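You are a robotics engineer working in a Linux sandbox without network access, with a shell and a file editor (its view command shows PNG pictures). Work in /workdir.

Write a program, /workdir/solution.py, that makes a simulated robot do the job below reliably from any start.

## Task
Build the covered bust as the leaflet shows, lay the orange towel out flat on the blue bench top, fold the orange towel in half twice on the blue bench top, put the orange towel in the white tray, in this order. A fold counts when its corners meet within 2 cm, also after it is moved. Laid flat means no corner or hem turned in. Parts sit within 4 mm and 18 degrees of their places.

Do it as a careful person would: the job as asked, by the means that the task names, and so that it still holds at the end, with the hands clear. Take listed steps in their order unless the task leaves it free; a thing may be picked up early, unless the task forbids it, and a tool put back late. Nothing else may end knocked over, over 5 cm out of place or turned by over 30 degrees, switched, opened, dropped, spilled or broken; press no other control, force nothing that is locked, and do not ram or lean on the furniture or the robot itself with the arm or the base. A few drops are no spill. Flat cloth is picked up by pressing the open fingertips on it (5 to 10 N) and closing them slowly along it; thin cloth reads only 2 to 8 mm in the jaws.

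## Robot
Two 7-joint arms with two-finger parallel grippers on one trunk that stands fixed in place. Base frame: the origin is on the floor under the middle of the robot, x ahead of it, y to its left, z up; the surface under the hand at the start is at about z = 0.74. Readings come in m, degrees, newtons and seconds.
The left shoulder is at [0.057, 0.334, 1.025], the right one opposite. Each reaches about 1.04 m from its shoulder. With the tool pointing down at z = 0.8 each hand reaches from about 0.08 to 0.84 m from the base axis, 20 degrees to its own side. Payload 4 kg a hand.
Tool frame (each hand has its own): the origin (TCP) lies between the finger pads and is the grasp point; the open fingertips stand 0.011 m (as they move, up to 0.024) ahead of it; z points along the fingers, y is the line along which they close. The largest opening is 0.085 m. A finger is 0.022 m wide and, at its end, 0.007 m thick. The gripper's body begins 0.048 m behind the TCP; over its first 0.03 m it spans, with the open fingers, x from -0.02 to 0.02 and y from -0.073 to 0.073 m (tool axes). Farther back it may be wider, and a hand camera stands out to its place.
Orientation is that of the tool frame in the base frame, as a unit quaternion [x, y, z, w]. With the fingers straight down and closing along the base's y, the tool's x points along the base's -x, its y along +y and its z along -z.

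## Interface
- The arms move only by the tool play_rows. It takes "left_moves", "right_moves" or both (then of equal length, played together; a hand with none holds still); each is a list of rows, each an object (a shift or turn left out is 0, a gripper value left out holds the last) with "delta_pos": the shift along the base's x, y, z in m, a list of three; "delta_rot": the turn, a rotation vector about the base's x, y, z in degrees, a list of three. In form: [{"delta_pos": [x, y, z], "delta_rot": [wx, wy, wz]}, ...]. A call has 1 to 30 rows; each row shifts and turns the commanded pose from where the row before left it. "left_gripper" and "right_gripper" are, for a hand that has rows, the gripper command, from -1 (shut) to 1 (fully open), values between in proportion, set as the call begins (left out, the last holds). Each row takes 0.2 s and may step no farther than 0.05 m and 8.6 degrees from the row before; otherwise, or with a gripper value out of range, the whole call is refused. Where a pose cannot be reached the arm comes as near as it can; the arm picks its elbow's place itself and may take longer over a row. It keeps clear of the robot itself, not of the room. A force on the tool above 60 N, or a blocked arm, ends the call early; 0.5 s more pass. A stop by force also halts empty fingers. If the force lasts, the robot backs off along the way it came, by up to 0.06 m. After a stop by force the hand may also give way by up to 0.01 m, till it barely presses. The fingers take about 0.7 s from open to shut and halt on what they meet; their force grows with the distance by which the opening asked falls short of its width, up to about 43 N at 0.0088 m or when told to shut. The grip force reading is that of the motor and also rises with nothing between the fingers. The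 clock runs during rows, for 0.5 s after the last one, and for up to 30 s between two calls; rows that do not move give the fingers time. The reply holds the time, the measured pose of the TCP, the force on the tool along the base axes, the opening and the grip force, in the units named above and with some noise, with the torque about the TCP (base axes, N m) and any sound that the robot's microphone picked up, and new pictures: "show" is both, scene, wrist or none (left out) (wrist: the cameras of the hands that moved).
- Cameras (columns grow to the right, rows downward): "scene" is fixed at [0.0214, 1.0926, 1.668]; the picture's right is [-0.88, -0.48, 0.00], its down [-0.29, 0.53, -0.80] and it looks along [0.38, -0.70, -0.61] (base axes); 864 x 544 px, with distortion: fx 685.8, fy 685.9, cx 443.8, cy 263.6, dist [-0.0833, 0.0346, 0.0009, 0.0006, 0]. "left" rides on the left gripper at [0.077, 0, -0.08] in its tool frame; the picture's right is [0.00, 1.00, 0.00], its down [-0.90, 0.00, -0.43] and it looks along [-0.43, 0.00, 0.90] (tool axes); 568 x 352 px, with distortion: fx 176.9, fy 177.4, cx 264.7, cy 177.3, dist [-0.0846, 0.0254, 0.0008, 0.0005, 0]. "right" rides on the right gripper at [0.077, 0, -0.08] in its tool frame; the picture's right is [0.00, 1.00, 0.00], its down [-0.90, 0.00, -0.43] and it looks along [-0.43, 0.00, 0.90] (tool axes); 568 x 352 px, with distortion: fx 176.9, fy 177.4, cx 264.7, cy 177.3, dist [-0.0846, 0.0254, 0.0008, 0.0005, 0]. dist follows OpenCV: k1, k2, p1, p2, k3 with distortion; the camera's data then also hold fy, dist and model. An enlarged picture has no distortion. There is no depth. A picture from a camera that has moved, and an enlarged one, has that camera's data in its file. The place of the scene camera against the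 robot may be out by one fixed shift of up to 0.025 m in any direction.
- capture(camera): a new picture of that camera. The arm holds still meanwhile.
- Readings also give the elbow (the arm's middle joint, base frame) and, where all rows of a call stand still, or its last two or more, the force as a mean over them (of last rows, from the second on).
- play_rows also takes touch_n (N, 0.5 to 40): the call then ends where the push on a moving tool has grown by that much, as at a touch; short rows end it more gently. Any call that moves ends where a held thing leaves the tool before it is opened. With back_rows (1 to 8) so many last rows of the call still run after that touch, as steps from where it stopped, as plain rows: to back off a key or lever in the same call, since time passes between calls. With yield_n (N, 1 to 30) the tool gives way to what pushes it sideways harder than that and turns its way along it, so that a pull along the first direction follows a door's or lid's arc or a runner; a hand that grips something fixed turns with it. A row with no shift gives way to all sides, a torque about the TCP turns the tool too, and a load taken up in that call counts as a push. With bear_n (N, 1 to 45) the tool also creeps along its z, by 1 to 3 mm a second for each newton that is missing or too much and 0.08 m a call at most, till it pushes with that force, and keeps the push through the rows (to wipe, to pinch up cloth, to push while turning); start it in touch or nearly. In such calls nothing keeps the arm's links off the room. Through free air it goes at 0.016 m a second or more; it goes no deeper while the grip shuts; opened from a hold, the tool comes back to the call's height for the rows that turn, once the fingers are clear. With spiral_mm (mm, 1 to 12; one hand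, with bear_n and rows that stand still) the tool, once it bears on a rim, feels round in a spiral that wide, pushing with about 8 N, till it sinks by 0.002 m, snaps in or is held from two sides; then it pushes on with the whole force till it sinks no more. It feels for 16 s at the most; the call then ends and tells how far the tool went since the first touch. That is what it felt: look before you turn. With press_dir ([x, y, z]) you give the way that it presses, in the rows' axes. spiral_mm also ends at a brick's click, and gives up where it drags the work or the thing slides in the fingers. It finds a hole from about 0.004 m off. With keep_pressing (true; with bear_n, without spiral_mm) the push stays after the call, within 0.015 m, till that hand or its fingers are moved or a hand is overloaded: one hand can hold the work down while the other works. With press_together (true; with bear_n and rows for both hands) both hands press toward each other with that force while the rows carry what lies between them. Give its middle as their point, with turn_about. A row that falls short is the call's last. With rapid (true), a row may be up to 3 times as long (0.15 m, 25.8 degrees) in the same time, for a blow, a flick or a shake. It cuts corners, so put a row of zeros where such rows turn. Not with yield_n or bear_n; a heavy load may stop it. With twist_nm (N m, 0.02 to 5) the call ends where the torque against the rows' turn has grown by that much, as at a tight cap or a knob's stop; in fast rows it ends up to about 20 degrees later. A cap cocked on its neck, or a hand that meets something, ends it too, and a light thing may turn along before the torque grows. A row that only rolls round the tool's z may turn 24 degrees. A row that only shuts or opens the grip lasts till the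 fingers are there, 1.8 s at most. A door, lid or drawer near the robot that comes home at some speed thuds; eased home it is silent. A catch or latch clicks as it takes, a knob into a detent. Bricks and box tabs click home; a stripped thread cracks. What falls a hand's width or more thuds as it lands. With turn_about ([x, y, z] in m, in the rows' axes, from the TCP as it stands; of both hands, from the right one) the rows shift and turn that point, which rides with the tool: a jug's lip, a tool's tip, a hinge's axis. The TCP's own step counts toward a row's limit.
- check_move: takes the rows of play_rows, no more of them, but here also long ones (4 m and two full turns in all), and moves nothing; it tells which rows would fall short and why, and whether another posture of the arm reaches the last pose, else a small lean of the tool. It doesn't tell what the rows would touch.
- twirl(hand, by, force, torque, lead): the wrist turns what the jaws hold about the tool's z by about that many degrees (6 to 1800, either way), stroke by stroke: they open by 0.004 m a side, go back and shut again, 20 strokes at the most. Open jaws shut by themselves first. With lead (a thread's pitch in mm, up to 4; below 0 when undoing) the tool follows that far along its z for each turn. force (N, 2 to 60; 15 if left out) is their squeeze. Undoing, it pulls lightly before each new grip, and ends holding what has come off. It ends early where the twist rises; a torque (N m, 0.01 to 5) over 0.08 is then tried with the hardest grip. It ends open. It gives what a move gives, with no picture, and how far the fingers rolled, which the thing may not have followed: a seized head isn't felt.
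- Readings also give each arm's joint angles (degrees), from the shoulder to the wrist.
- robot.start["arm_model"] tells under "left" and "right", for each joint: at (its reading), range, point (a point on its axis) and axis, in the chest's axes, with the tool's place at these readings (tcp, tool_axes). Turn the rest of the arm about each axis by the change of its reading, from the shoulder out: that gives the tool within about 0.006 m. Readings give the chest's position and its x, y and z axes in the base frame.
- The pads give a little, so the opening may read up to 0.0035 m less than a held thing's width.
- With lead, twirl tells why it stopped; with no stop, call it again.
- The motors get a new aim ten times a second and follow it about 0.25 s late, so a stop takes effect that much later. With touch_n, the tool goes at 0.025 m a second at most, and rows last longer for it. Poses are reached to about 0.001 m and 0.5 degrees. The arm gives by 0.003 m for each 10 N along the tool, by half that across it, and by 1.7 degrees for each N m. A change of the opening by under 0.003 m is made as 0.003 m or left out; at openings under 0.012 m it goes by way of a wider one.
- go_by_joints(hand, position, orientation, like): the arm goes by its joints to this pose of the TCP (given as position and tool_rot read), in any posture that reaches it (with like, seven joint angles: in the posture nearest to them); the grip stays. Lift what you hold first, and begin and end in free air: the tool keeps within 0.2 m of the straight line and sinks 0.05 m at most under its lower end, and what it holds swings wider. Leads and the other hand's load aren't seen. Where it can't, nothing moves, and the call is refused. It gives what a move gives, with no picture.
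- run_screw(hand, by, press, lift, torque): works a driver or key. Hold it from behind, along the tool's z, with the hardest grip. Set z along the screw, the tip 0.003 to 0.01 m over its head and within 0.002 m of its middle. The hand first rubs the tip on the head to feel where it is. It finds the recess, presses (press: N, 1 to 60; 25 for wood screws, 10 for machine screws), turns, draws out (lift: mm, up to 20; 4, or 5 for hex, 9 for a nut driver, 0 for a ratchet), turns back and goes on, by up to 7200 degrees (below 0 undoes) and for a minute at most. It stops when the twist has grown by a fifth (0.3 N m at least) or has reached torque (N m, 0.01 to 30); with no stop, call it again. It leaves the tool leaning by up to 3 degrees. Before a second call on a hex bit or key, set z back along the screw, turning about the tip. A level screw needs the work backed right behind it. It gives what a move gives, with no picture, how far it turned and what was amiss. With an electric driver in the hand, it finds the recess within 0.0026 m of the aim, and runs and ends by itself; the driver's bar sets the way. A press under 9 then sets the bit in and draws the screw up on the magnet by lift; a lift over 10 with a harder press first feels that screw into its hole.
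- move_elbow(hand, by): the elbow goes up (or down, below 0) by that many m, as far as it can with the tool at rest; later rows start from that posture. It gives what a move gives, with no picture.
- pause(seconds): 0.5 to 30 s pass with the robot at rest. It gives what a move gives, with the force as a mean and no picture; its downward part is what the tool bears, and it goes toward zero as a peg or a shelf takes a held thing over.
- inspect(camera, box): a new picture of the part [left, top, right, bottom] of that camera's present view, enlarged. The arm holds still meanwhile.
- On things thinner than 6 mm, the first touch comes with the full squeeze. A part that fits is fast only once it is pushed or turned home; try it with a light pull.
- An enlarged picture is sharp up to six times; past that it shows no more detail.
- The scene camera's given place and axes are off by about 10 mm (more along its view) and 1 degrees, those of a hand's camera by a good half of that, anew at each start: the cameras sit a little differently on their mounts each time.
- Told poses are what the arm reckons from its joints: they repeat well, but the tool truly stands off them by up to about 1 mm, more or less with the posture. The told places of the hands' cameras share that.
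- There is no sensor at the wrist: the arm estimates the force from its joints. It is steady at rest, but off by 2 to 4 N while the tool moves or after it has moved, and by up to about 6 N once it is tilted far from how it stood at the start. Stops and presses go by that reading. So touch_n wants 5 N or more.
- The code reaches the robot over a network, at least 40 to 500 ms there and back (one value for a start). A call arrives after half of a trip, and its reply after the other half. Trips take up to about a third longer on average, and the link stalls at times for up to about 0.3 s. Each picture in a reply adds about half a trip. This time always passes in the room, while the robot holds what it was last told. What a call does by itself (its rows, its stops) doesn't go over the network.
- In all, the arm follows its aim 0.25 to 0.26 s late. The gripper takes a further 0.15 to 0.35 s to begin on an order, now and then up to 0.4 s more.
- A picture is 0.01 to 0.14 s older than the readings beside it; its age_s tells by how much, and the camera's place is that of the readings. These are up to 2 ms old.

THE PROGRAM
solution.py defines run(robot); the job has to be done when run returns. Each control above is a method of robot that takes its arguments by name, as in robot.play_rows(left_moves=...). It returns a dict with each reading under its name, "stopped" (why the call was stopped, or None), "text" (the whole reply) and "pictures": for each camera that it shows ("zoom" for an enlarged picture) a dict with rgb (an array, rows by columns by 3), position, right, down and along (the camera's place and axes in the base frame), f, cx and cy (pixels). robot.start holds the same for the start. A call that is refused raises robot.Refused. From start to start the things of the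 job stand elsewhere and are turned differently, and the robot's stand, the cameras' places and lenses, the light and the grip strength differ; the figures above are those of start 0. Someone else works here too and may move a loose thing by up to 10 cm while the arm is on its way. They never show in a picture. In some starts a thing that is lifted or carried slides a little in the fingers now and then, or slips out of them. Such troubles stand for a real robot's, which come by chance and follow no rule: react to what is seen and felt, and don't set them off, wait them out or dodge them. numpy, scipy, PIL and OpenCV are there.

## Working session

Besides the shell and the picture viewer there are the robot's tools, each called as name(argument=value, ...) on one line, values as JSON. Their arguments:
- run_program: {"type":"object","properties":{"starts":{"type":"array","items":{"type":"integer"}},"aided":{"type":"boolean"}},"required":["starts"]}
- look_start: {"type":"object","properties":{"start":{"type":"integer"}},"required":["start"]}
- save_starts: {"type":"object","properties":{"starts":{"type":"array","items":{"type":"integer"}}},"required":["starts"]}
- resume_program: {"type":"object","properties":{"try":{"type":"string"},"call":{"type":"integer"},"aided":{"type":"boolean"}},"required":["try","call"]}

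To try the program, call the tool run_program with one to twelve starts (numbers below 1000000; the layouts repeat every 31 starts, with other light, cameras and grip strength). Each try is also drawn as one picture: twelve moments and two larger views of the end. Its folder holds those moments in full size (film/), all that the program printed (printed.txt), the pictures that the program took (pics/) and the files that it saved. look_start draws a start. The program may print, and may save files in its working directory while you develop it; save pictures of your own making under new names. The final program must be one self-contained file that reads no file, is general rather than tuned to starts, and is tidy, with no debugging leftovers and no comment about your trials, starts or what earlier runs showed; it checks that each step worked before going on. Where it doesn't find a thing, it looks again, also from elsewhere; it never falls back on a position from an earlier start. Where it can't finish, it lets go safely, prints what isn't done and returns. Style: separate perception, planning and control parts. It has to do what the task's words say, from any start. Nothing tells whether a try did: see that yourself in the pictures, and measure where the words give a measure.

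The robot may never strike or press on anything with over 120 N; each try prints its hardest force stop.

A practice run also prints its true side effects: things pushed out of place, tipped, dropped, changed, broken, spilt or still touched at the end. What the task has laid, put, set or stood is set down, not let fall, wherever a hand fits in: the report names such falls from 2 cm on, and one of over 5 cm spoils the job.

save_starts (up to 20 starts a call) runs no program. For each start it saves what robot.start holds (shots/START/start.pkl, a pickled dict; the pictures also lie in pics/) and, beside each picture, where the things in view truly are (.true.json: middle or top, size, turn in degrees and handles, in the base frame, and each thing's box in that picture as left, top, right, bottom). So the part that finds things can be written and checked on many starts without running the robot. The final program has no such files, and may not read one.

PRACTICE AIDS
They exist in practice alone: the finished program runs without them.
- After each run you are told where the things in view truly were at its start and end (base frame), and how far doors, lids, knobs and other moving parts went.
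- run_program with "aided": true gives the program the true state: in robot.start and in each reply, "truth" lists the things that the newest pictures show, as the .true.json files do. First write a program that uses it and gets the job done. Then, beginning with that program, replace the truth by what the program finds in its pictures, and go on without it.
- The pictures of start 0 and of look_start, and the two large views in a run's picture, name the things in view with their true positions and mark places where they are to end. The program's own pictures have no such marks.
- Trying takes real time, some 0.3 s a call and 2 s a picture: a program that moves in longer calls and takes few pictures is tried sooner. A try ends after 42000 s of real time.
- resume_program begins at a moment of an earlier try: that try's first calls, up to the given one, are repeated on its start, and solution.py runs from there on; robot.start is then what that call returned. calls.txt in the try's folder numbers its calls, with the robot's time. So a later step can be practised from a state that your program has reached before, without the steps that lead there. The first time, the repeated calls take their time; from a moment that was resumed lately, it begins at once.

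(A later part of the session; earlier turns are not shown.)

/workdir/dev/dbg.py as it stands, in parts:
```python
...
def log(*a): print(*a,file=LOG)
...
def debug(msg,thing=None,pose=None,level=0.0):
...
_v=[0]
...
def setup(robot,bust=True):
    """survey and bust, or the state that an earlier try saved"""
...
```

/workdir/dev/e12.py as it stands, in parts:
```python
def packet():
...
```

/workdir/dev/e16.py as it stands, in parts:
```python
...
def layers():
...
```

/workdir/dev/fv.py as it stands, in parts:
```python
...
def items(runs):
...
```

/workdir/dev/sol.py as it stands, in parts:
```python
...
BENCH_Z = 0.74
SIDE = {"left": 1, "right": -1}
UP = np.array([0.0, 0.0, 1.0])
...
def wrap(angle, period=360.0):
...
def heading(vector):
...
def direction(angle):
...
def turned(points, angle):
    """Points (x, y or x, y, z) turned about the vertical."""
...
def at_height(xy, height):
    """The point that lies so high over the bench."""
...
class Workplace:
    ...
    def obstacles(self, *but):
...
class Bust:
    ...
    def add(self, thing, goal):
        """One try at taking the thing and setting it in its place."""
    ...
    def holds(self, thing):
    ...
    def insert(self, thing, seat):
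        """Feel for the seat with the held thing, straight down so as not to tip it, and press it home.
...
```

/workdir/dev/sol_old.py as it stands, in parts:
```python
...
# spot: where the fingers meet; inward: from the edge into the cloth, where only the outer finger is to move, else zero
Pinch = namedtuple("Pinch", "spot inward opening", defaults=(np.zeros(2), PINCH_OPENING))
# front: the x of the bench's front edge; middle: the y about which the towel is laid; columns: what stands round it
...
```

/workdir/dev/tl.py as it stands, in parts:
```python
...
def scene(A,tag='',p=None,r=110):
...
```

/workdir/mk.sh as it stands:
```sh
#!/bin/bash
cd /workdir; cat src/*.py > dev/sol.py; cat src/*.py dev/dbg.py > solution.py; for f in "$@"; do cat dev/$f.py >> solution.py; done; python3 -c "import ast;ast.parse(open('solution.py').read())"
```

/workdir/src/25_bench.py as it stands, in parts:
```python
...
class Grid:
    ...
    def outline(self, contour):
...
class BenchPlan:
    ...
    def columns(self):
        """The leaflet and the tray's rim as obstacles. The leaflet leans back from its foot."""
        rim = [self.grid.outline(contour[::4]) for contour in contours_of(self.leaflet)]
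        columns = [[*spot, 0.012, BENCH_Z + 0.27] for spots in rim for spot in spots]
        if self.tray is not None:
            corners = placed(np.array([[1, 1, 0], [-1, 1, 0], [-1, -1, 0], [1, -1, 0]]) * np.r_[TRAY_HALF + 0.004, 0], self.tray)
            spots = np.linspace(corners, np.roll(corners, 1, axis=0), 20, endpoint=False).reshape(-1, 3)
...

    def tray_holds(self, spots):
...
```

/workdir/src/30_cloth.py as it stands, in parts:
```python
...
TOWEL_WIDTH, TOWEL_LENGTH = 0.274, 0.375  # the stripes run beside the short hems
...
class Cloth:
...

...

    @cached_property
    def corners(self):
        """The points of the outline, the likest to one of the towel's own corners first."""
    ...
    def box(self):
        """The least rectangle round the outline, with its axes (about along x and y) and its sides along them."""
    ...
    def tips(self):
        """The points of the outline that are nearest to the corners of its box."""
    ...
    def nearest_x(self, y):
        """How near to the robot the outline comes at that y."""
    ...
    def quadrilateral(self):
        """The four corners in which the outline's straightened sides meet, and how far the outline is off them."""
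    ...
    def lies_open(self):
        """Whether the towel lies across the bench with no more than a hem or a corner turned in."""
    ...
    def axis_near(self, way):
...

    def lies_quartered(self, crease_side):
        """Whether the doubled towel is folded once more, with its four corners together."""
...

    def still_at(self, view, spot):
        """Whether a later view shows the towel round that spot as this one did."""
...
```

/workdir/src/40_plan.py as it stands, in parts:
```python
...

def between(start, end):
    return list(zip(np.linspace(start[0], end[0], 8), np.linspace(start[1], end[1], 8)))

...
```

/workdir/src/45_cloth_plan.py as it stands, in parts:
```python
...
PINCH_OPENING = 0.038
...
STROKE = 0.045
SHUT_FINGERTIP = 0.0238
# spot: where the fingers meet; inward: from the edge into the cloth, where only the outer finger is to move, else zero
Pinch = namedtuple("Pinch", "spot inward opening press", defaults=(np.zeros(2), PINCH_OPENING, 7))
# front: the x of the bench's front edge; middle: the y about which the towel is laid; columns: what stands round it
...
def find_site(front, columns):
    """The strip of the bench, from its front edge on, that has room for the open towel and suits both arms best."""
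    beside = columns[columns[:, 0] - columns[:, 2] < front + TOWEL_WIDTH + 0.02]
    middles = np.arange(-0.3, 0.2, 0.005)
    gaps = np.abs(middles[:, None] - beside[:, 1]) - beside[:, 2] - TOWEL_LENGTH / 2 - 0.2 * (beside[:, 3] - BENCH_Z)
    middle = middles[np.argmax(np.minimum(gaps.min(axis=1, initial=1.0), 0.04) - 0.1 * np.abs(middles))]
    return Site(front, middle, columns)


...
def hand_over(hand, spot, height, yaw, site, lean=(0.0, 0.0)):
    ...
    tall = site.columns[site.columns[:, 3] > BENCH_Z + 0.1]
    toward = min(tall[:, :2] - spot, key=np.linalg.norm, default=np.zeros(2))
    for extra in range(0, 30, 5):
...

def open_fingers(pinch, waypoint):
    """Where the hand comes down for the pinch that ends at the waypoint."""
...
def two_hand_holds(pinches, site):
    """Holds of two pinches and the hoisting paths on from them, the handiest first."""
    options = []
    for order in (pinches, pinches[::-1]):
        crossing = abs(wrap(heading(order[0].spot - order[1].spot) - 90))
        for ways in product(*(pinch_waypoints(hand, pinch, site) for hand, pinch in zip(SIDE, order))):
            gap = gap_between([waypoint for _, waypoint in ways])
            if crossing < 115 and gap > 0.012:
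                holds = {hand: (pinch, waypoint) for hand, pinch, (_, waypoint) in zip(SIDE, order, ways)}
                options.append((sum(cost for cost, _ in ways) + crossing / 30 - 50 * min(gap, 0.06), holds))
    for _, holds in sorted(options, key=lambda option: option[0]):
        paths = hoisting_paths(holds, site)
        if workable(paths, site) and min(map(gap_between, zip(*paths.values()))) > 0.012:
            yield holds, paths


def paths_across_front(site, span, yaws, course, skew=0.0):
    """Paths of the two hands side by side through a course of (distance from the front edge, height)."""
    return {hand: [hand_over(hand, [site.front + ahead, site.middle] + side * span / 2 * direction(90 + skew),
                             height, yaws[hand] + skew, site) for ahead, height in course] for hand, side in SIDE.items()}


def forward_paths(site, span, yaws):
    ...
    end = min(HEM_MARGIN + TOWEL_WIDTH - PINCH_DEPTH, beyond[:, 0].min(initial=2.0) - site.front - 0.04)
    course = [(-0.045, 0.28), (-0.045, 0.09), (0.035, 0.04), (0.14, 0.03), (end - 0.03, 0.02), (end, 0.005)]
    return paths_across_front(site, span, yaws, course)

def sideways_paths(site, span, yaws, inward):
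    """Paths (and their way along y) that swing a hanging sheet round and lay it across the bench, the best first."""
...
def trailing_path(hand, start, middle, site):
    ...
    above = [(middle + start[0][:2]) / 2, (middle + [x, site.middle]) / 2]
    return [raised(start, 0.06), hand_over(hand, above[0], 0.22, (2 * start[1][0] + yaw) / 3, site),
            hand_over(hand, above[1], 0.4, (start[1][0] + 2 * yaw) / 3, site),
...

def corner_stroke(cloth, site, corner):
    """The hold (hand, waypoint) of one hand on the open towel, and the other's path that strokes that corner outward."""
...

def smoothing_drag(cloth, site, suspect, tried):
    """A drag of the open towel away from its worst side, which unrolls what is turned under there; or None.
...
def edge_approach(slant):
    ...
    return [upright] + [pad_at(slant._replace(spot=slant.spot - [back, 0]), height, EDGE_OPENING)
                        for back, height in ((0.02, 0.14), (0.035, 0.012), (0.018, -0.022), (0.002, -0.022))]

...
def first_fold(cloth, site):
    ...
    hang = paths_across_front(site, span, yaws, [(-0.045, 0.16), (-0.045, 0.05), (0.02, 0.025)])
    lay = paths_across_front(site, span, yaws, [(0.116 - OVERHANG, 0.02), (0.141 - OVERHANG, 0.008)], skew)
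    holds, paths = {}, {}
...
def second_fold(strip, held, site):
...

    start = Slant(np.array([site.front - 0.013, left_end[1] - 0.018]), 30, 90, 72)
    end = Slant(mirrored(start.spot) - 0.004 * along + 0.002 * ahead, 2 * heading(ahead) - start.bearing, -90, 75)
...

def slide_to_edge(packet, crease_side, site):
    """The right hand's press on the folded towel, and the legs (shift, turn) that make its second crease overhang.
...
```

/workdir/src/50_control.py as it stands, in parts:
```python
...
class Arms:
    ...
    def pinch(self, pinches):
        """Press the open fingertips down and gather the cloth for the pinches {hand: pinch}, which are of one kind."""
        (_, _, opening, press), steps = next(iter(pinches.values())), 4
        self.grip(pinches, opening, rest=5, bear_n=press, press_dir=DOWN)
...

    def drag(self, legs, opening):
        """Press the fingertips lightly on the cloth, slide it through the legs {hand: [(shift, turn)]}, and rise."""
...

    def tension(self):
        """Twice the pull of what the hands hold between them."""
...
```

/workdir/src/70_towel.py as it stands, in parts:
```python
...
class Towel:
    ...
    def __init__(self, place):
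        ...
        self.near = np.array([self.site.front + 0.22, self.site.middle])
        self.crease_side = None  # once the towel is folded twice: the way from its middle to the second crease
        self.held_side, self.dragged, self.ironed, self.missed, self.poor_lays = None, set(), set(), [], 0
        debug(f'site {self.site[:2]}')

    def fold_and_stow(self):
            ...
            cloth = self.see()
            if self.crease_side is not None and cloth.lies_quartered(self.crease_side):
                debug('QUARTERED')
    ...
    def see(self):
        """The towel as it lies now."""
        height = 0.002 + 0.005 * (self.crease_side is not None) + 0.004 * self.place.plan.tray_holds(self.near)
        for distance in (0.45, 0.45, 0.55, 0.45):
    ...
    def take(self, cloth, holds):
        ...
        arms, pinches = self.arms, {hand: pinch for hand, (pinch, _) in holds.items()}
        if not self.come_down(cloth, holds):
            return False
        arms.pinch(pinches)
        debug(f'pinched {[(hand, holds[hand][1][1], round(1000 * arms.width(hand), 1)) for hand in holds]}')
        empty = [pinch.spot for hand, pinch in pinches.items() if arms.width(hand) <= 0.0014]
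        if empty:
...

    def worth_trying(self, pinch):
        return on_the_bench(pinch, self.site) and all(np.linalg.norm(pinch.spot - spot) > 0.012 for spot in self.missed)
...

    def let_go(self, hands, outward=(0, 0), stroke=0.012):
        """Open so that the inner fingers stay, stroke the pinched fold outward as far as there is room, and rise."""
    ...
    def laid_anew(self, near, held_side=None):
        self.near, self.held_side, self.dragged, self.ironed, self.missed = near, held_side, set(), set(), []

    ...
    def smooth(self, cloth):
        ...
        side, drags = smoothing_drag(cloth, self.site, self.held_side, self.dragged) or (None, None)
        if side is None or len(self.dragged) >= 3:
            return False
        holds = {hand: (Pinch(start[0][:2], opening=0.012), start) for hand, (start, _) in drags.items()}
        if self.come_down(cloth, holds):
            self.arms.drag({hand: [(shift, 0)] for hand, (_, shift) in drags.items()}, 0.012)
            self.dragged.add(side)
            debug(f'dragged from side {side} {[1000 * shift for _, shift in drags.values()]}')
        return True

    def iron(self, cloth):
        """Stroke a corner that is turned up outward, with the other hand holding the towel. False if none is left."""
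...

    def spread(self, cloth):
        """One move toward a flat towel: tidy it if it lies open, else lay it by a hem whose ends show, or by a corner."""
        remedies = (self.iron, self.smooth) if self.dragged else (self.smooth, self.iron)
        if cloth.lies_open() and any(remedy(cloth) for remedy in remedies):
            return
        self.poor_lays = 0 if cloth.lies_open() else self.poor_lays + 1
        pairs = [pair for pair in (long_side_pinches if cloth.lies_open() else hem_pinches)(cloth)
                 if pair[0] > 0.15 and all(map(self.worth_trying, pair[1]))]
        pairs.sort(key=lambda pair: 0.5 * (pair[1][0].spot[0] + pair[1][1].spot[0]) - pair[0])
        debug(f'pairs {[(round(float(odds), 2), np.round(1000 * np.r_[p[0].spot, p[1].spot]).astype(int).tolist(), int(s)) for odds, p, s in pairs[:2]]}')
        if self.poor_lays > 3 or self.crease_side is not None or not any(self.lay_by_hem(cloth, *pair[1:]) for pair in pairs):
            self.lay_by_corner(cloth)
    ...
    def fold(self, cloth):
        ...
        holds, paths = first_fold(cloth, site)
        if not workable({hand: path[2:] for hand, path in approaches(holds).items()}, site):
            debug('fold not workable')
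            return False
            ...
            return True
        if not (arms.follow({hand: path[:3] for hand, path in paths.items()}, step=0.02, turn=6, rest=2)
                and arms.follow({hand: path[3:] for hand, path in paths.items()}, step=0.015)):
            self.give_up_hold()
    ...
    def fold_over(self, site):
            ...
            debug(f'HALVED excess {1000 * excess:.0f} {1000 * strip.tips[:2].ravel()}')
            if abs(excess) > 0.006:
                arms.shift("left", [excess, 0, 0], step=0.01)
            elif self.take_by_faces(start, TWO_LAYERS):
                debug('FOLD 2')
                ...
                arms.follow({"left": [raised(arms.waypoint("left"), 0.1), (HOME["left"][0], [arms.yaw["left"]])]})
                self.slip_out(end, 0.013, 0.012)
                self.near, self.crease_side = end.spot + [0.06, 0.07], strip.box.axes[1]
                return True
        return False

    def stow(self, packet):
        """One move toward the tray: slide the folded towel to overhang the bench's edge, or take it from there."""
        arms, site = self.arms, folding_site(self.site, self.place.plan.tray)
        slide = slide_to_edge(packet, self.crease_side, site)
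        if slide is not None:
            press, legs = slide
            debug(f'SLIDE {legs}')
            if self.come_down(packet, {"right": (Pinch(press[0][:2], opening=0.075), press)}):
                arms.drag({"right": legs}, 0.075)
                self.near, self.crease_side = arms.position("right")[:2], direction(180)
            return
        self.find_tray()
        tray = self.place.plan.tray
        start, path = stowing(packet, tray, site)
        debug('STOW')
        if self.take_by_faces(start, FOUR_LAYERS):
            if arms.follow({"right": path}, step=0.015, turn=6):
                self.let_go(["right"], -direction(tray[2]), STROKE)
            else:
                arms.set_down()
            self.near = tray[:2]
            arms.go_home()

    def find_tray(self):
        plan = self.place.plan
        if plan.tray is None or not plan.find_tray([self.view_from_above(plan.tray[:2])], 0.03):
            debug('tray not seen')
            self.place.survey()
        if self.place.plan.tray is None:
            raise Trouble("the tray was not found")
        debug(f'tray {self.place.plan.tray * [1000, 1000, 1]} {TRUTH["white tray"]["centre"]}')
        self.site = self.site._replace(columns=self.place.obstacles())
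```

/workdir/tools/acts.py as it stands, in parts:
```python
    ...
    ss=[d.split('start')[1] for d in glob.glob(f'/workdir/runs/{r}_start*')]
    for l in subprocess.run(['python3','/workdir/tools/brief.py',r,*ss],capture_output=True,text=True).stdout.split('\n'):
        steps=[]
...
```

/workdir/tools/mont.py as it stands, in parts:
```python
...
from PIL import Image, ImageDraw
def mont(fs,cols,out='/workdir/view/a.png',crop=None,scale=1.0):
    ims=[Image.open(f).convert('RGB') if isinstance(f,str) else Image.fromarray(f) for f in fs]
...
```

```bash
cd /workdir && cp -r src dev/src_v4 && cat > /tmp/e1.py <<'E'
import sys;sys.path.insert(0,'/workdir/tools')
from ed import sub
sub('src/25_bench.py',
 (('        rim = [self.grid.outline(contour[::4])','        if self.tray is not None:\n            corners'),
'''        lanes = np.nonzero(self.leaflet.any(axis=0))[0][::3]
        feet = self.grid.low + np.c_[self.leaflet[:, lanes].argmax(axis=0), lanes] * self.grid.cell
        columns = [[x + back, y, 0.012, BENCH_Z + min(0.06 + 2.5 * back, 0.27)] for x, y in feet for back in np.arange(0, 0.2, 0.025)]
'''))
sub('src/30_cloth.py',
 (('    @cached_property\n    def corner_gaps','    @cached_property\n    def tips'),''),
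 (('    def lies_quartered','    def still_at'),
'''    def lies_quartered(self, creases):
        """Whether the towel lies folded twice, with its creases on those two sides and its four corners together."""
        side, end = (-self.axis_near(way) for way in creases)
        toward_end = np.sign(turned(side, 90) @ end)
        return (self.whole and all(abs(self.span(end, aside) - TOWEL_LENGTH / 2) < 0.009 for aside in (-0.04, 0.04))
                and -0.011 < self.span(side, 0.065 * toward_end) - TOWEL_WIDTH / 2 < 0.006
                and abs(self.span(side, -0.06 * toward_end) - TOWEL_WIDTH / 2) < 0.018
                and self.overhang(end, side).max() < 0.0105)

'''))
sub('src/45_cloth_plan.py',
 ('SHUT_FINGERTIP = 0.0238\n','SHUT_FINGERTIP = 0.0238\nLEANS = [np.zeros(2)] + [lean * direction(angle) for lean in range(6, 37, 6) for angle in range(0, 360, 30)]\n'),
 ('''Pinch = namedtuple("Pinch", "spot inward opening press", defaults=(np.zeros(2), PINCH_OPENING, 7))''','''Pinch = namedtuple("Pinch", "spot inward opening", defaults=(np.zeros(2), PINCH_OPENING))'''),
 ('    return Site(front, middle, columns)\n','''    return Site(front, middle, columns + np.outer(columns[:, 3] > BENCH_Z + 0.1, [0, 0, 0.008, 0.008]))
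'''),
 ('''    """The strip of the bench, from its front edge on, that has room for the open towel and suits both arms best."""
''','''    """The strip of the bench, from its front edge on, that has room for the open towel and suits both arms best.

    Tall things are given a wider berth than low ones.
    """
'''),
 (('    toward = min(tall','def open_fingers'),
'''    options = []
    for extra in LEANS:
        attitude = leaned_to_reach(hand, *fingertips_at(spot, np.r_[yaw, lean + extra], height))[1]
        waypoint = fingertips_at(spot, attitude, height)
        lacking = max(0.012 - clearance(waypoint, hand_balls(PINCH_OPENING), tall), 0)
        options.append((lacking + 0.0002 * np.linalg.norm(attitude[1:] - lean), waypoint))
        if min(cost for cost, _ in options) <= 0.0002 * np.linalg.norm(extra) or len(options) == 1 and not lacking:
            break
    return min(options, key=lambda option: option[0])[1]


def workable(paths, site, opening=PINCH_OPENING, gap=0.004):
    """Whether the paths {hand: waypoints} are within reach and clear of the things round the site."""
    return all(all(reachable(hand, *waypoint) for waypoint in path)
               and all(clearance(waypoint, hand_balls(opening), site.columns) > gap
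                       for leg in zip(path, path[1:]) for waypoint in between(*leg, 4))
               for hand, path in paths.items())


'''),
 (('    course = [(-0.045, 0.28)','def sideways_paths'),
'''    for back, aside in product((0, 0.015), (0, 0.015, 0.03)):
        course = [(-0.045, 0.28), (-0.045, 0.09), (0.035, 0.04), (0.14, 0.03), (end - back - 0.03, 0.02), (end - back, 0.005)]
        paths = paths_across_front(site._replace(middle=site.middle - aside), span, yaws, course)
        if workable(paths, site):
            break
    return paths


'''),
 ('return [raised(start, 0.06), hand_over(hand, above[0]','return [raised(start, 0.1), hand_over(hand, above[0]'),
 (('def corner_stroke','def smoothing_drag'),''),
 ('[(0.116 - OVERHANG, 0.02), (0.141 - OVERHANG, 0.008)]','[(0.111 - OVERHANG, 0.02), (0.136 - OVERHANG, 0.008)]'),
 ('(0.018, -0.022), (0.002, -0.022))]','(0.018, -0.022), (-0.002, -0.022))]'),
 ('left_end[1] - 0.018]','left_end[1] - 0.011]'),
 (('def slide_to_edge',None),
'''def slide_to(packet, goal, turn, site):
    """The right hand's press on the middle of the folded towel, and its shift and turn from there."""
    middle = packet.box.corners.mean(axis=0)
    return hand_over("right", middle, -0.002, -90 - turn, site), goal - middle, turn


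def slide_to_edge(packet, crease, site):
    """The next slide toward having the folded towel's second crease overhang the bench's edge; None if it does.

    The towel is turned well inside the edge.
    """
    middle, turn = packet.box.corners.mean(axis=0), wrap(180 - heading(packet.axis_near(crease)))
    if 0.02 < site.front - packet.nearest_x(middle[1]) < 0.04 and abs(middle[1] - LEVEL_Y) < 0.015 and abs(turn) < 10:
        return None
    ahead = 0.13 if abs(turn) > 12 else TOWEL_LENGTH / 4 - OVERHANG - 0.004
    return slide_to(packet, np.array([site.front + ahead, LEVEL_Y]), turn, site)


def stowing(packet, tray, site):
    """The right hand's slant where it takes the folded towel by its crease, and its path from there into the tray.

    The towel is hung up, let down in front of the bench, and drawn up over its edge and the tray's near rim.
    """
    start = Slant(np.array([site.front - 0.011, packet.tips[:2, 1].mean()]), heading(packet.box.axes[0]), -90, 72)
    end, edge = Slant(tray[:2], tray[2], -90, 0), (site.front - tray[0]) / direction(tray[2])[0]
    rise = [pad_at(start._replace(spot=start.spot + [ahead, 0], lean=lean), height)
            for ahead, lean, height in ((0.008, 55, 0.06), (0.03, 25, 0.14), (0.01, 0, 0.215))]
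    lay = [pad_at(backed_off(end, -ahead), height) for ahead, height in
           ((edge - 0.05, 0.215), (edge - 0.045, 0.085), (-0.08, 0.07), (0.03, 0.03), (0.06, 0.011))]
    return start, rise + lay
'''))
sub('src/40_plan.py',
 ('def between(start, end):\n    return list(zip(np.linspace(start[0], end[0], 8), np.linspace(start[1], end[1], 8)))','def between(start, end, count=8):\n    return list(zip(np.linspace(start[0], end[0], count), np.linspace(start[1], end[1], count)))'))
sub('src/50_control.py',
 ('(_, _, opening, press), steps = next(iter(pinches.values())), 4','opening, press, steps = next(iter(pinches.values())).opening, 7, 4'),
 (('    def drag(','    def tension'),
'''    def drag(self, slides, opening, press):
        """Press the fingertips on the cloth, slide it by {hand: (shift, turn)}, and rise."""
        self.grip(slides, opening, rest=4, bear_n=press, press_dir=DOWN)
        rows = int(np.clip(max(max(abs(turn) / 4, np.linalg.norm(shift) / 0.01) for shift, turn in slides.values()), 10, 30))
        orders = {hand + "_moves": [{"delta_pos": [*(shift / rows).tolist(), 0], "delta_rot": [0, 0, turn / rows]}] * rows
                  for hand, (shift, turn) in slides.items()}
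        self.reading = self.robot.play_rows(**orders, bear_n=press, press_dir=DOWN)
        self.follow({hand: [raised(self.waypoint(hand), 0.05)] for hand in slides}, step=0.02)

'''))
sub('src/70_towel.py',
 (('        self.crease_side = None  #','        debug(f\'site'),
'''        self.creases = None  # once the towel is folded twice: the ways from its middle to the first and the second crease
        self.held_side, self.dragged, self.missed, self.poor_lays = None, set(), [], 0
'''),
 ('if self.crease_side is not None and cloth.lies_quartered(self.crease_side):','if self.creases is not None and cloth.lies_quartered(self.creases):'),
 ('0.005 * (self.crease_side is not None)','0.005 * (self.creases is not None)'),
 ('''        if not self.come_down(cloth, holds):
            return False
        arms.pinch(pinches)
''','''        if not self.come_down(cloth, holds):
            self.missed += [pinch.spot for pinch in pinches.values()]
            return False
        arms.pinch(pinches)
'''),
 (('    def worth_trying','    def let_go'),
'''    def worth_trying(self, pinch, tries=1):
        return on_the_bench(pinch, self.site) and sum(np.linalg.norm(pinch.spot - spot) < 0.012 for spot in self.missed) < tries

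    def take_by_faces(self, slant, thickness):
        """Scoop up the overhanging towel and close the right hand on it. False, with the hand clear, if it caught too little."""
        arms, path = self.arms, edge_approach(slant)
        if arms.follow({"right": path[:3]}, opening=EDGE_OPENING):
            arms.follow({"right": path[3:]}, step=0.012, touch_n=8)
        debug(f'under {1000 * (arms.position("right") - path[-1][0])}')
        if np.linalg.norm(arms.position("right") - path[-1][0]) < 0.006:
            for back, height, opening in ((-0.001, -0.013, 0.043), (0.001, -0.006, 0.027), (0.001, 0, 0.012), (0, 0.002, 0)):
                arms.go("right", *pad_at(backed_off(slant, back), height, opening), step=0.008, opening=opening,
                        rest=1 if opening else 3)
            debug(f'by faces {1000 * arms.width("right"):.1f}')
            debug_shot('faces', 'right')
            if arms.width("right") > thickness:
                return True
            arms.go("right", *path[-1], step=0.008, opening=EDGE_OPENING, rest=3)
        if arms.position("right")[2] < BENCH_Z + 0.1:
            arms.follow({"right": path[-2::-1]}, step=0.02)
        return False

    def slip_out(self, slant):
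        """Open the right hand a little and draw its lower finger out from between the towel's layers."""
        opening = 0.012
        self.arms.go("right", *pad_at(slant, 0.015, opening), step=0.005, opening=opening, rest=2)
        self.arms.follow({"right": [pad_at(backed_off(slant, back), height, opening)
                                    for back, height in ((0.025, 0.019), (0.036, 0.035), (0.04, 0.085))]}, step=0.008)

'''),
 ('self.near, self.held_side, self.dragged, self.ironed, self.missed = near, held_side, set(), set(), []','self.near, self.held_side, self.dragged, self.missed = near, held_side, set(), []'),
 ('if side is None or len(self.dragged) >= 3:','if side is None or len(self.dragged) >= 2:'),
 ('''        if self.come_down(cloth, holds):
            self.arms.drag({hand: [(shift, 0)] for hand, (_, shift) in drags.items()}, 0.012)
            self.dragged.add(side)
''','''        self.dragged.add(side)
        if self.come_down(cloth, holds):
            self.arms.drag({hand: (shift, 0) for hand, (_, shift) in drags.items()}, 0.012, 5)
'''),
 (('    def iron','    def spread'),''),
 ('''        remedies = (self.iron, self.smooth) if self.dragged else (self.smooth, self.iron)
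        if cloth.lies_open() and any(remedy(cloth) for remedy in remedies):
''','''        if cloth.lies_open() and cloth.quadrilateral[1] < 0.018 and self.smooth(cloth):
'''),
 ('self.poor_lays > 3 or self.crease_side is not None','self.poor_lays > 3 or self.creases is not None'),
 ('''            self.poor_lays = 0
        self.crease_side = None
''','''            self.poor_lays = 0
        self.creases = None
'''),
 ('''        if not workable({hand: path[2:] for hand, path in approaches(holds).items()}, site):
''','''        if not (workable({hand: path[2:] for hand, path in approaches(holds).items()}, site)
                and all(self.worth_trying(pinch, 2) for pinch, _ in holds.values())):
'''),
 ('''        if not (arms.follow({hand: path[:3] for hand, path in paths.items()}, step=0.02, turn=6, rest=2)
''','''        debug_shot('F1pinch', *SIDE)
        debug_lift(paths)
        if not (arms.follow({hand: path[:3] for hand, path in paths.items()}, step=0.02, turn=6, rest=2)
'''),
 ('''            if abs(excess) > 0.006:
                arms.shift("left", [excess, 0, 0], step=0.01)
''','''            if excess < -0.008:
                return False
            if excess > 0.005:
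                arms.shift("left", [excess, 0, 0], step=0.01)
'''),
 ('''                self.slip_out(end, 0.013, 0.012)
                self.near, self.crease_side = end.spot + [0.06, 0.07], strip.box.axes[1]
''','''                self.slip_out(end)
                self.near, self.creases = end.spot + [0.06, 0.07], strip.box.axes
'''),
 (('    def stow(','    def find_tray'),
'''    def stow(self, packet):
        """One move toward the tray: slide the folded towel to overhang the bench's edge, or take it from there."""
        arms, plan = self.arms, self.place.plan
        site = folding_site(self.site, plan.tray)
        if plan.tray_holds(packet.middle):
            self.find_tray()
            slide = slide_to(packet, self.place.plan.tray[:2], 0, site)
        else:
            slide = slide_to_edge(packet, self.creases[1], site)
        if slide is not None:
            press, shift, turn = slide
            debug(f'SLIDE {1000 * shift} {turn:.0f}')
            if self.come_down(packet, {"right": (Pinch(press[0][:2], opening=0.06), press)}):
                arms.drag({"right": (shift, turn)}, 0.06, 9)
                self.near, self.creases = arms.position("right")[:2], turned(self.creases, turn)
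            return
        self.find_tray()
        tray = self.place.plan.tray
        start, path = stowing(packet, tray, site)
        debug('STOW')
        if self.take_by_faces(start, FOUR_LAYERS):
            if arms.follow({"right": path}, step=0.015, turn=6):
                self.let_go(["right"], direction(tray[2]), STROKE)
            else:
                arms.set_down()
            self.near, self.creases = tray[:2], self.creases * [-1, 1]
            arms.go_home()

'''),
 ('''        self.site = self.site._replace(columns=self.place.obstacles())''','''        self.site = find_site(self.site.front, self.place.obstacles())'''),
)
E
python3 /tmp/e1.py && cat >> dev/dbg.py <<'E'
_s=[0]
def debug_shot(tag,*hands,r=0.06):
    A=G['arms']
    for h in hands:
        v=A.look(h,A.position(h)+A.rotation(h).apply([0,0,0.035]),r);_s[0]+=1
        cv2.imwrite(f's{_v[0]:02d}_{_s[0]:02d}_{tag}_{h}.png',cv2.resize(np.ascontiguousarray(v.rgb[:,:,::-1]),None,fx=.7,fy=.7,interpolation=cv2.INTER_AREA))
def debug_lift(paths):
    G['arms'].follow({h:p[:1] for h,p in paths.items()},step=0.02,turn=6);debug_shot('F1lift',*SIDE)
E
cat > dev/d3.py <<'E'

STEPS=4
def run(robot):
    S,A,P=setup(robot);T=Towel(P);T.creases=np.eye(2);T.near=np.array([T.site.front+0.08,-0.06]);T.spread=lambda c:log('REJECTED')
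    f=A.follow
    def fol(paths,**k):
        if len(paths.get('right',()))==8:
            for a,b in((0,3),(3,5),(5,6),(6,8)): ok=f({'right':paths['right'][a:b]},**k);scene(A,f'c{b}',r=75,p=A.position('right')-0.08*UP)
            return ok
        return f(paths,**k)
    A.follow=fol
    try: T.fold_and_stow();log('DONE')
    except Trouble as e: log(e)
    scene(A,'end',r=60,p=at_height(P.plan.tray,0.01))
E
./mk.sh x d3 && python3 dev/k2.py -0.063
```

```text
E 0.31
 f2 app span 337@0.6..446 mast 107@1.6 leans [ 0. 72. 67. 72. 72.]
 f2 span 321@3.2..395 mast 104@3.5 leans [70. 64. 62. 65. 70. 75. 75.]
 y -0.063 app span 276@1.4..447 mast 106@3.4 leans [ 0. 61. 57. 62. 69.]
    stow -0.15 span 271@1.1..548 mast 106@0.0 leans [62. 55. 25.  0.  0.  0.  0.  0.  0.]
    stow 0.05 span 266@4.9..516 mast 106@0.0 leans [62. 55. 25.  0.  0.  4.  0.  0.  0.]
E 0.36
 f2 app span 343@0.6..479 mast 140@1.9 leans [ 0. 72. 72. 72. 72.]
 f2 span 330@4.5..396 mast 132@1.9 leans [72. 73. 73. 74. 74. 75. 75.]
 y -0.063 app span 267@0.8..480 mast 111@1.9 leans [ 0. 72. 72. 72. 72.]
    stow -0.15 span 274@0.9..595 mast 129@0.0 leans [72. 55. 25.  0.  0.  0.  0.  0.  0.]
    stow 0.05 span 274@0.9..565 mast 129@0.0 leans [72. 55. 25.  0.  0.  0.  0.  0.  0.]
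E 0.41
 f2 app span 357@0.6..515 mast 187@1.9 leans [ 0. 72. 72. 72. 72.]
 f2 span 335@4.2..400 mast 182@1.9 leans [72. 73. 73. 74. 74. 75. 75.]
 y -0.063 app span 272@0.8..516 mast 155@1.9 leans [ 0. 72. 72. 72. 72.]
    stow -0.15 span 283@0.9..642 mast 174@0.0 leans [72. 55. 25.  0.  0.  0.  0.  0.  0.]
    stow 0.05 span 283@0.9..615 mast 174@0.0 leans [72. 55. 25.  0.  0.  0.  0.  0.  0.]
E 0.46
 f2 app span 377@0.6..552 mast 236@1.9 leans [ 0. 72. 72. 72. 72.]
 f2 span 346@3.5..410 mast 232@1.9 leans [72. 73. 73. 74. 74. 75. 75.]
 y -0.063 app span 280@0.9..554 mast 202@1.9 leans [ 0. 72. 72. 72. 72.]
    stow -0.15 span 300@0.8..690 mast 221@0.0 leans [72. 55. 25.  0.  0.  0.  0.  0.  0.]
    stow 0.05 span 300@0.8..665 mast 221@0.0 leans [72. 55. 25.  0.  0.  0.  0.  0.  0.]
```

resume_program(try="102_start1", call=247, aided=true)

```text
start 1: the program ran to its end; ended at 524 s after 52 calls; force stops 0; side effects: none; picture: runs/107_start1/film.png
truly, at the start (base frame, m): walnut plinth middle [0.424, 0.153, 0.761], turned -116.0 degrees; grey bust neck middle [0.521, 0.388, 0.772], turned -122.0 degrees; grey bust head middle [0.532, 0.096, 0.773], turned 123.0 degrees; clear dust cover middle [0.708, 0.323, 0.825], turned -138.0 degrees; orange towel middle [0.571, -0.214, 0.759], its own corners [[0.532, -0.182, 0.741], [0.63, -0.111, 0.754], [0.62, -0.21, 0.769], [0.516, -0.348, 0.741]], 30% lying open; blue bench top top [0.72, -0.15, 0.74], turned -90.0 degrees; white tray top [0.56, -0.52, 0.744], turned -90.0 degrees; bust stand middle [0.665, 0.14, 0.757], turned -90.0 degrees; white tray middle [0.56, -0.52, 0.755], turned -90.0 degrees; leaflet middle [0.876, -0.218, 0.873], turned -78.0 degrees
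truly, at the end (base frame, m): walnut plinth middle [0.666, 0.118, 0.781], turned -91.0 degrees; grey bust neck middle [0.666, 0.122, 0.814], turned -90.0 degrees; grey bust head middle [0.665, 0.148, 0.863], turned -90.0 degrees; clear dust cover middle [0.665, 0.138, 0.839], turned -137.0 degrees; orange towel middle [0.546, -0.525, 0.748], its own corners [[0.461, -0.589, 0.745], [0.455, -0.582, 0.746], [0.451, -0.589, 0.751], [0.454, -0.587, 0.759]], 27% lying open; blue bench top top [0.72, -0.15, 0.74], turned -90.0 degrees; white tray top [0.56, -0.523, 0.744], turned -90.0 degrees; white tray middle [0.56, -0.523, 0.755], turned -90.0 degrees
```

```bash
cd /workdir && cut -c1-220 runs/107_start1/log.txt; ls runs/107_start1/*.png; cat dev/pk.py; cat > dev/mt.py <<'E'
"""montage: mt.py COLS SIZE files... -> view/a.png"""
import sys,cv2,numpy as np,os
c,z=int(sys.argv[1]),int(sys.argv[2]);I=[]
for f in sys.argv[3:]:
    im=cv2.imread(f);h,w=im.shape[:2];m=min(h,w);im=cv2.resize(im[(h-m)//2:(h+m)//2,(w-m)//2:(w+m)//2],(z,z),interpolation=cv2.INTER_AREA)
    cv2.putText(im,f.split('_start')[-1][:-4],(3,z-6),0,0.42,(255,255,255),1);I.append(im)
I+=[I[0]*0]*(-len(I)%c);cv2.imwrite('/workdir/view/a.png',np.vstack([np.hstack(I[i:i+c]) for i in range(0,len(I),c)]))
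E
python3 dev/mt.py 3 330 runs/107_start1/x*.png runs/107_start1/s*faces*.png
```

```text
state /workdir/runs/106_start1/state.pkl
#6 t432 site (np.float64(0.359), np.float64(-0.17999999999999988)) | w 85.3 F [-0.2, 2.2, -1.2] j7 -50
#8 t436 VIEW1 [[381, -161, 7], [378, -153, 6], [371, -164, 2], [371, -162, 1]] open 0.27 top 14 SPREAD 14 area 0.26 whole True misfit 6 sides [142.9 186.5 140.4 184.3]
#8 t436 QUARTERED | w 85.3 F [0.4, -0.2, -0.1] j7 91
#8 t436 SLIDE [55.7  1.8] 87 | w 85.3 F [0.4, -0.2, -0.1] j7 91
#17 t453 VIEW2 [[582, -120, 6], [574, -122, 6], [584, -131, 2], [582, -130, 1]] open 0.27 top 14 SPREAD 14 area 0.25 whole True misfit 7 sides [182.5 138.9 186.1 142. ]
#17 t453 QUARTERED | w 85.3 F [-1.4, 1.7, 0.5] j7 91
#17 t453 SLIDE [-65.9  -5.6] 2 | w 85.3 F [-1.4, 1.7, 0.5] j7 91
  STOP 465.4 stopped in row 3 (right hand): the held thing left the tool
#26 t470 VIEW3 [[523, -121, 6], [516, -123, 6], [526, -131, 2], [524, -131, 1]] open 0.26 top 13 SPREAD 13 area 0.26 whole True misfit 6 sides [182.7 141.3 186.  140.1]
#26 t470 QUARTERED | w 85.3 F [0.3, 0.8, 1.1] j7 91
#28 t473 tray [ 557.5 -522.5    0. ] [0.56, -0.523, 0.755] | w 85.3 F [0.5, 0.7, 0.5] j7 91
#28 t473 STOW | w 85.3 F [0.5, 0.7, 0.5] j7 91
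#30 t483 under [ 0.2 -0.1  0.3] | w 85.3 F [-0.3, 1.1, -0.1] j7 91
#34 t488 by faces 5.1 | w 85.3 F [-0.2, 1.1, -0.1] j7 91
#37 c3 [[371, -127, 44], [357, -117, 38], [351, -126, 37], [337, -119, 40]] open 0.06 top 230 w 85.3 4.1
#40 c5 [[334, -587, -85], [318, -577, -92], [312, -586, -93], [298, -578, -90]] open 0.06 top 100 w 85.3 4.1
#42 c6 [[346, -589, -21], [342, -580, -24], [337, -589, -24], [332, -588, -18]] open 0.21 top 84 w 85.3 4.1
#44 c8 [[457, -589, 5], [451, -581, 6], [447, -589, 10], [448, -586, 19]] open 0.24 top 31 w 85.3 4.1
#51 t524 VIEW4 [[461, -589, 5], [455, -582, 6], [451, -589, 11], [454, -587, 19]] open 0.27 top 19 SPREAD 16 area 0.25 whole True misfit 3 sides [186.6 135.8 189.9 137.1]
#51 t524 QUARTERED | w 85.3 F [-0.2, 1.9, -0.4] j7 90
DONE
#52 end [[461, -589, 5], [455, -582, 6], [451, -589, 11], [454, -587, 19]] open 0.27 top 19 w 85.3 85.3
runs/107_start1/film.png
runs/107_start1/s03_01_faces_right.png
runs/107_start1/x01.png
runs/107_start1/x02.png
runs/107_start1/x03.png
runs/107_start1/x04.png
runs/107_start1/x05.png
"""pk.py COLS RUN s:n s:n ... : rectified views of packets/strips"""
import sys;sys.path.insert(0,'/workdir/dev')
from cr import *
ims=[]
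for a in sys.argv[3:]:
    s,n=a.split(':');v,t,c=load(f'/workdir/runs/{sys.argv[2]}_start{s}/top{int(n):02d}.pkl');big=t['lies_open']>0.33 or os.environ.get('BIG')
    im,px=rect(v,t['centre'],0.005,R=(0.22,0.22) if big else (0.125,0.125),cell=0.00133 if big else 0.000755)
    for p in c: cv2.circle(im,px(p),2-bool(big),(0,255,0),-1)
    cv2.putText(im,a,(3,14),0,0.5,(255,255,0),1);ims.append(im[:330,:330])
mont(ims,int(sys.argv[1]),scale=min(1,5/int(sys.argv[1])))
```

View /workdir/view/a.png

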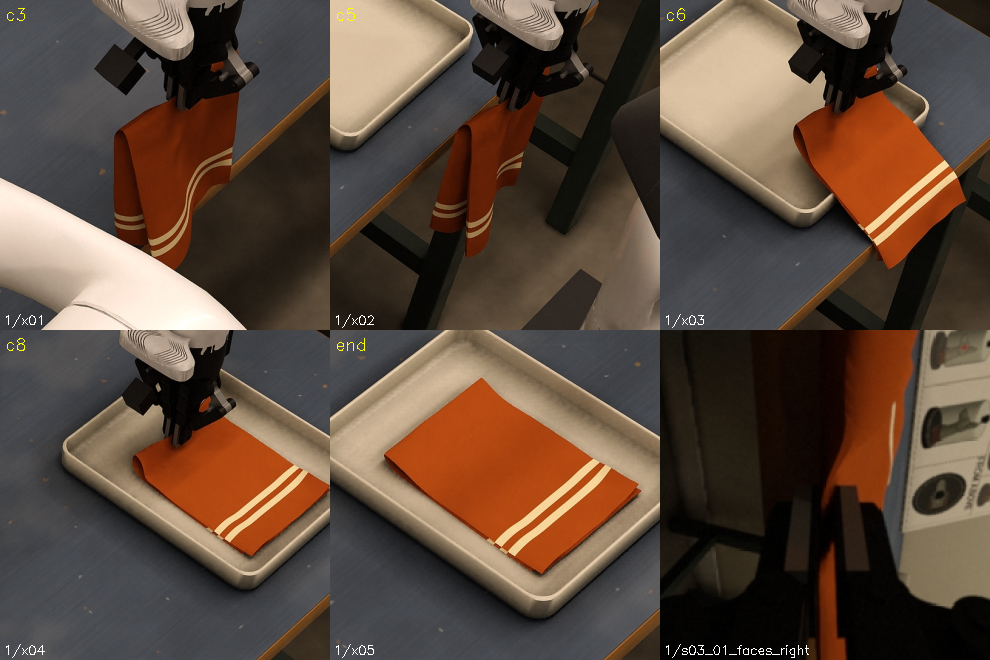

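```bash
cd /workdir && ./mk.sh d1
```

```text
(no output)
```

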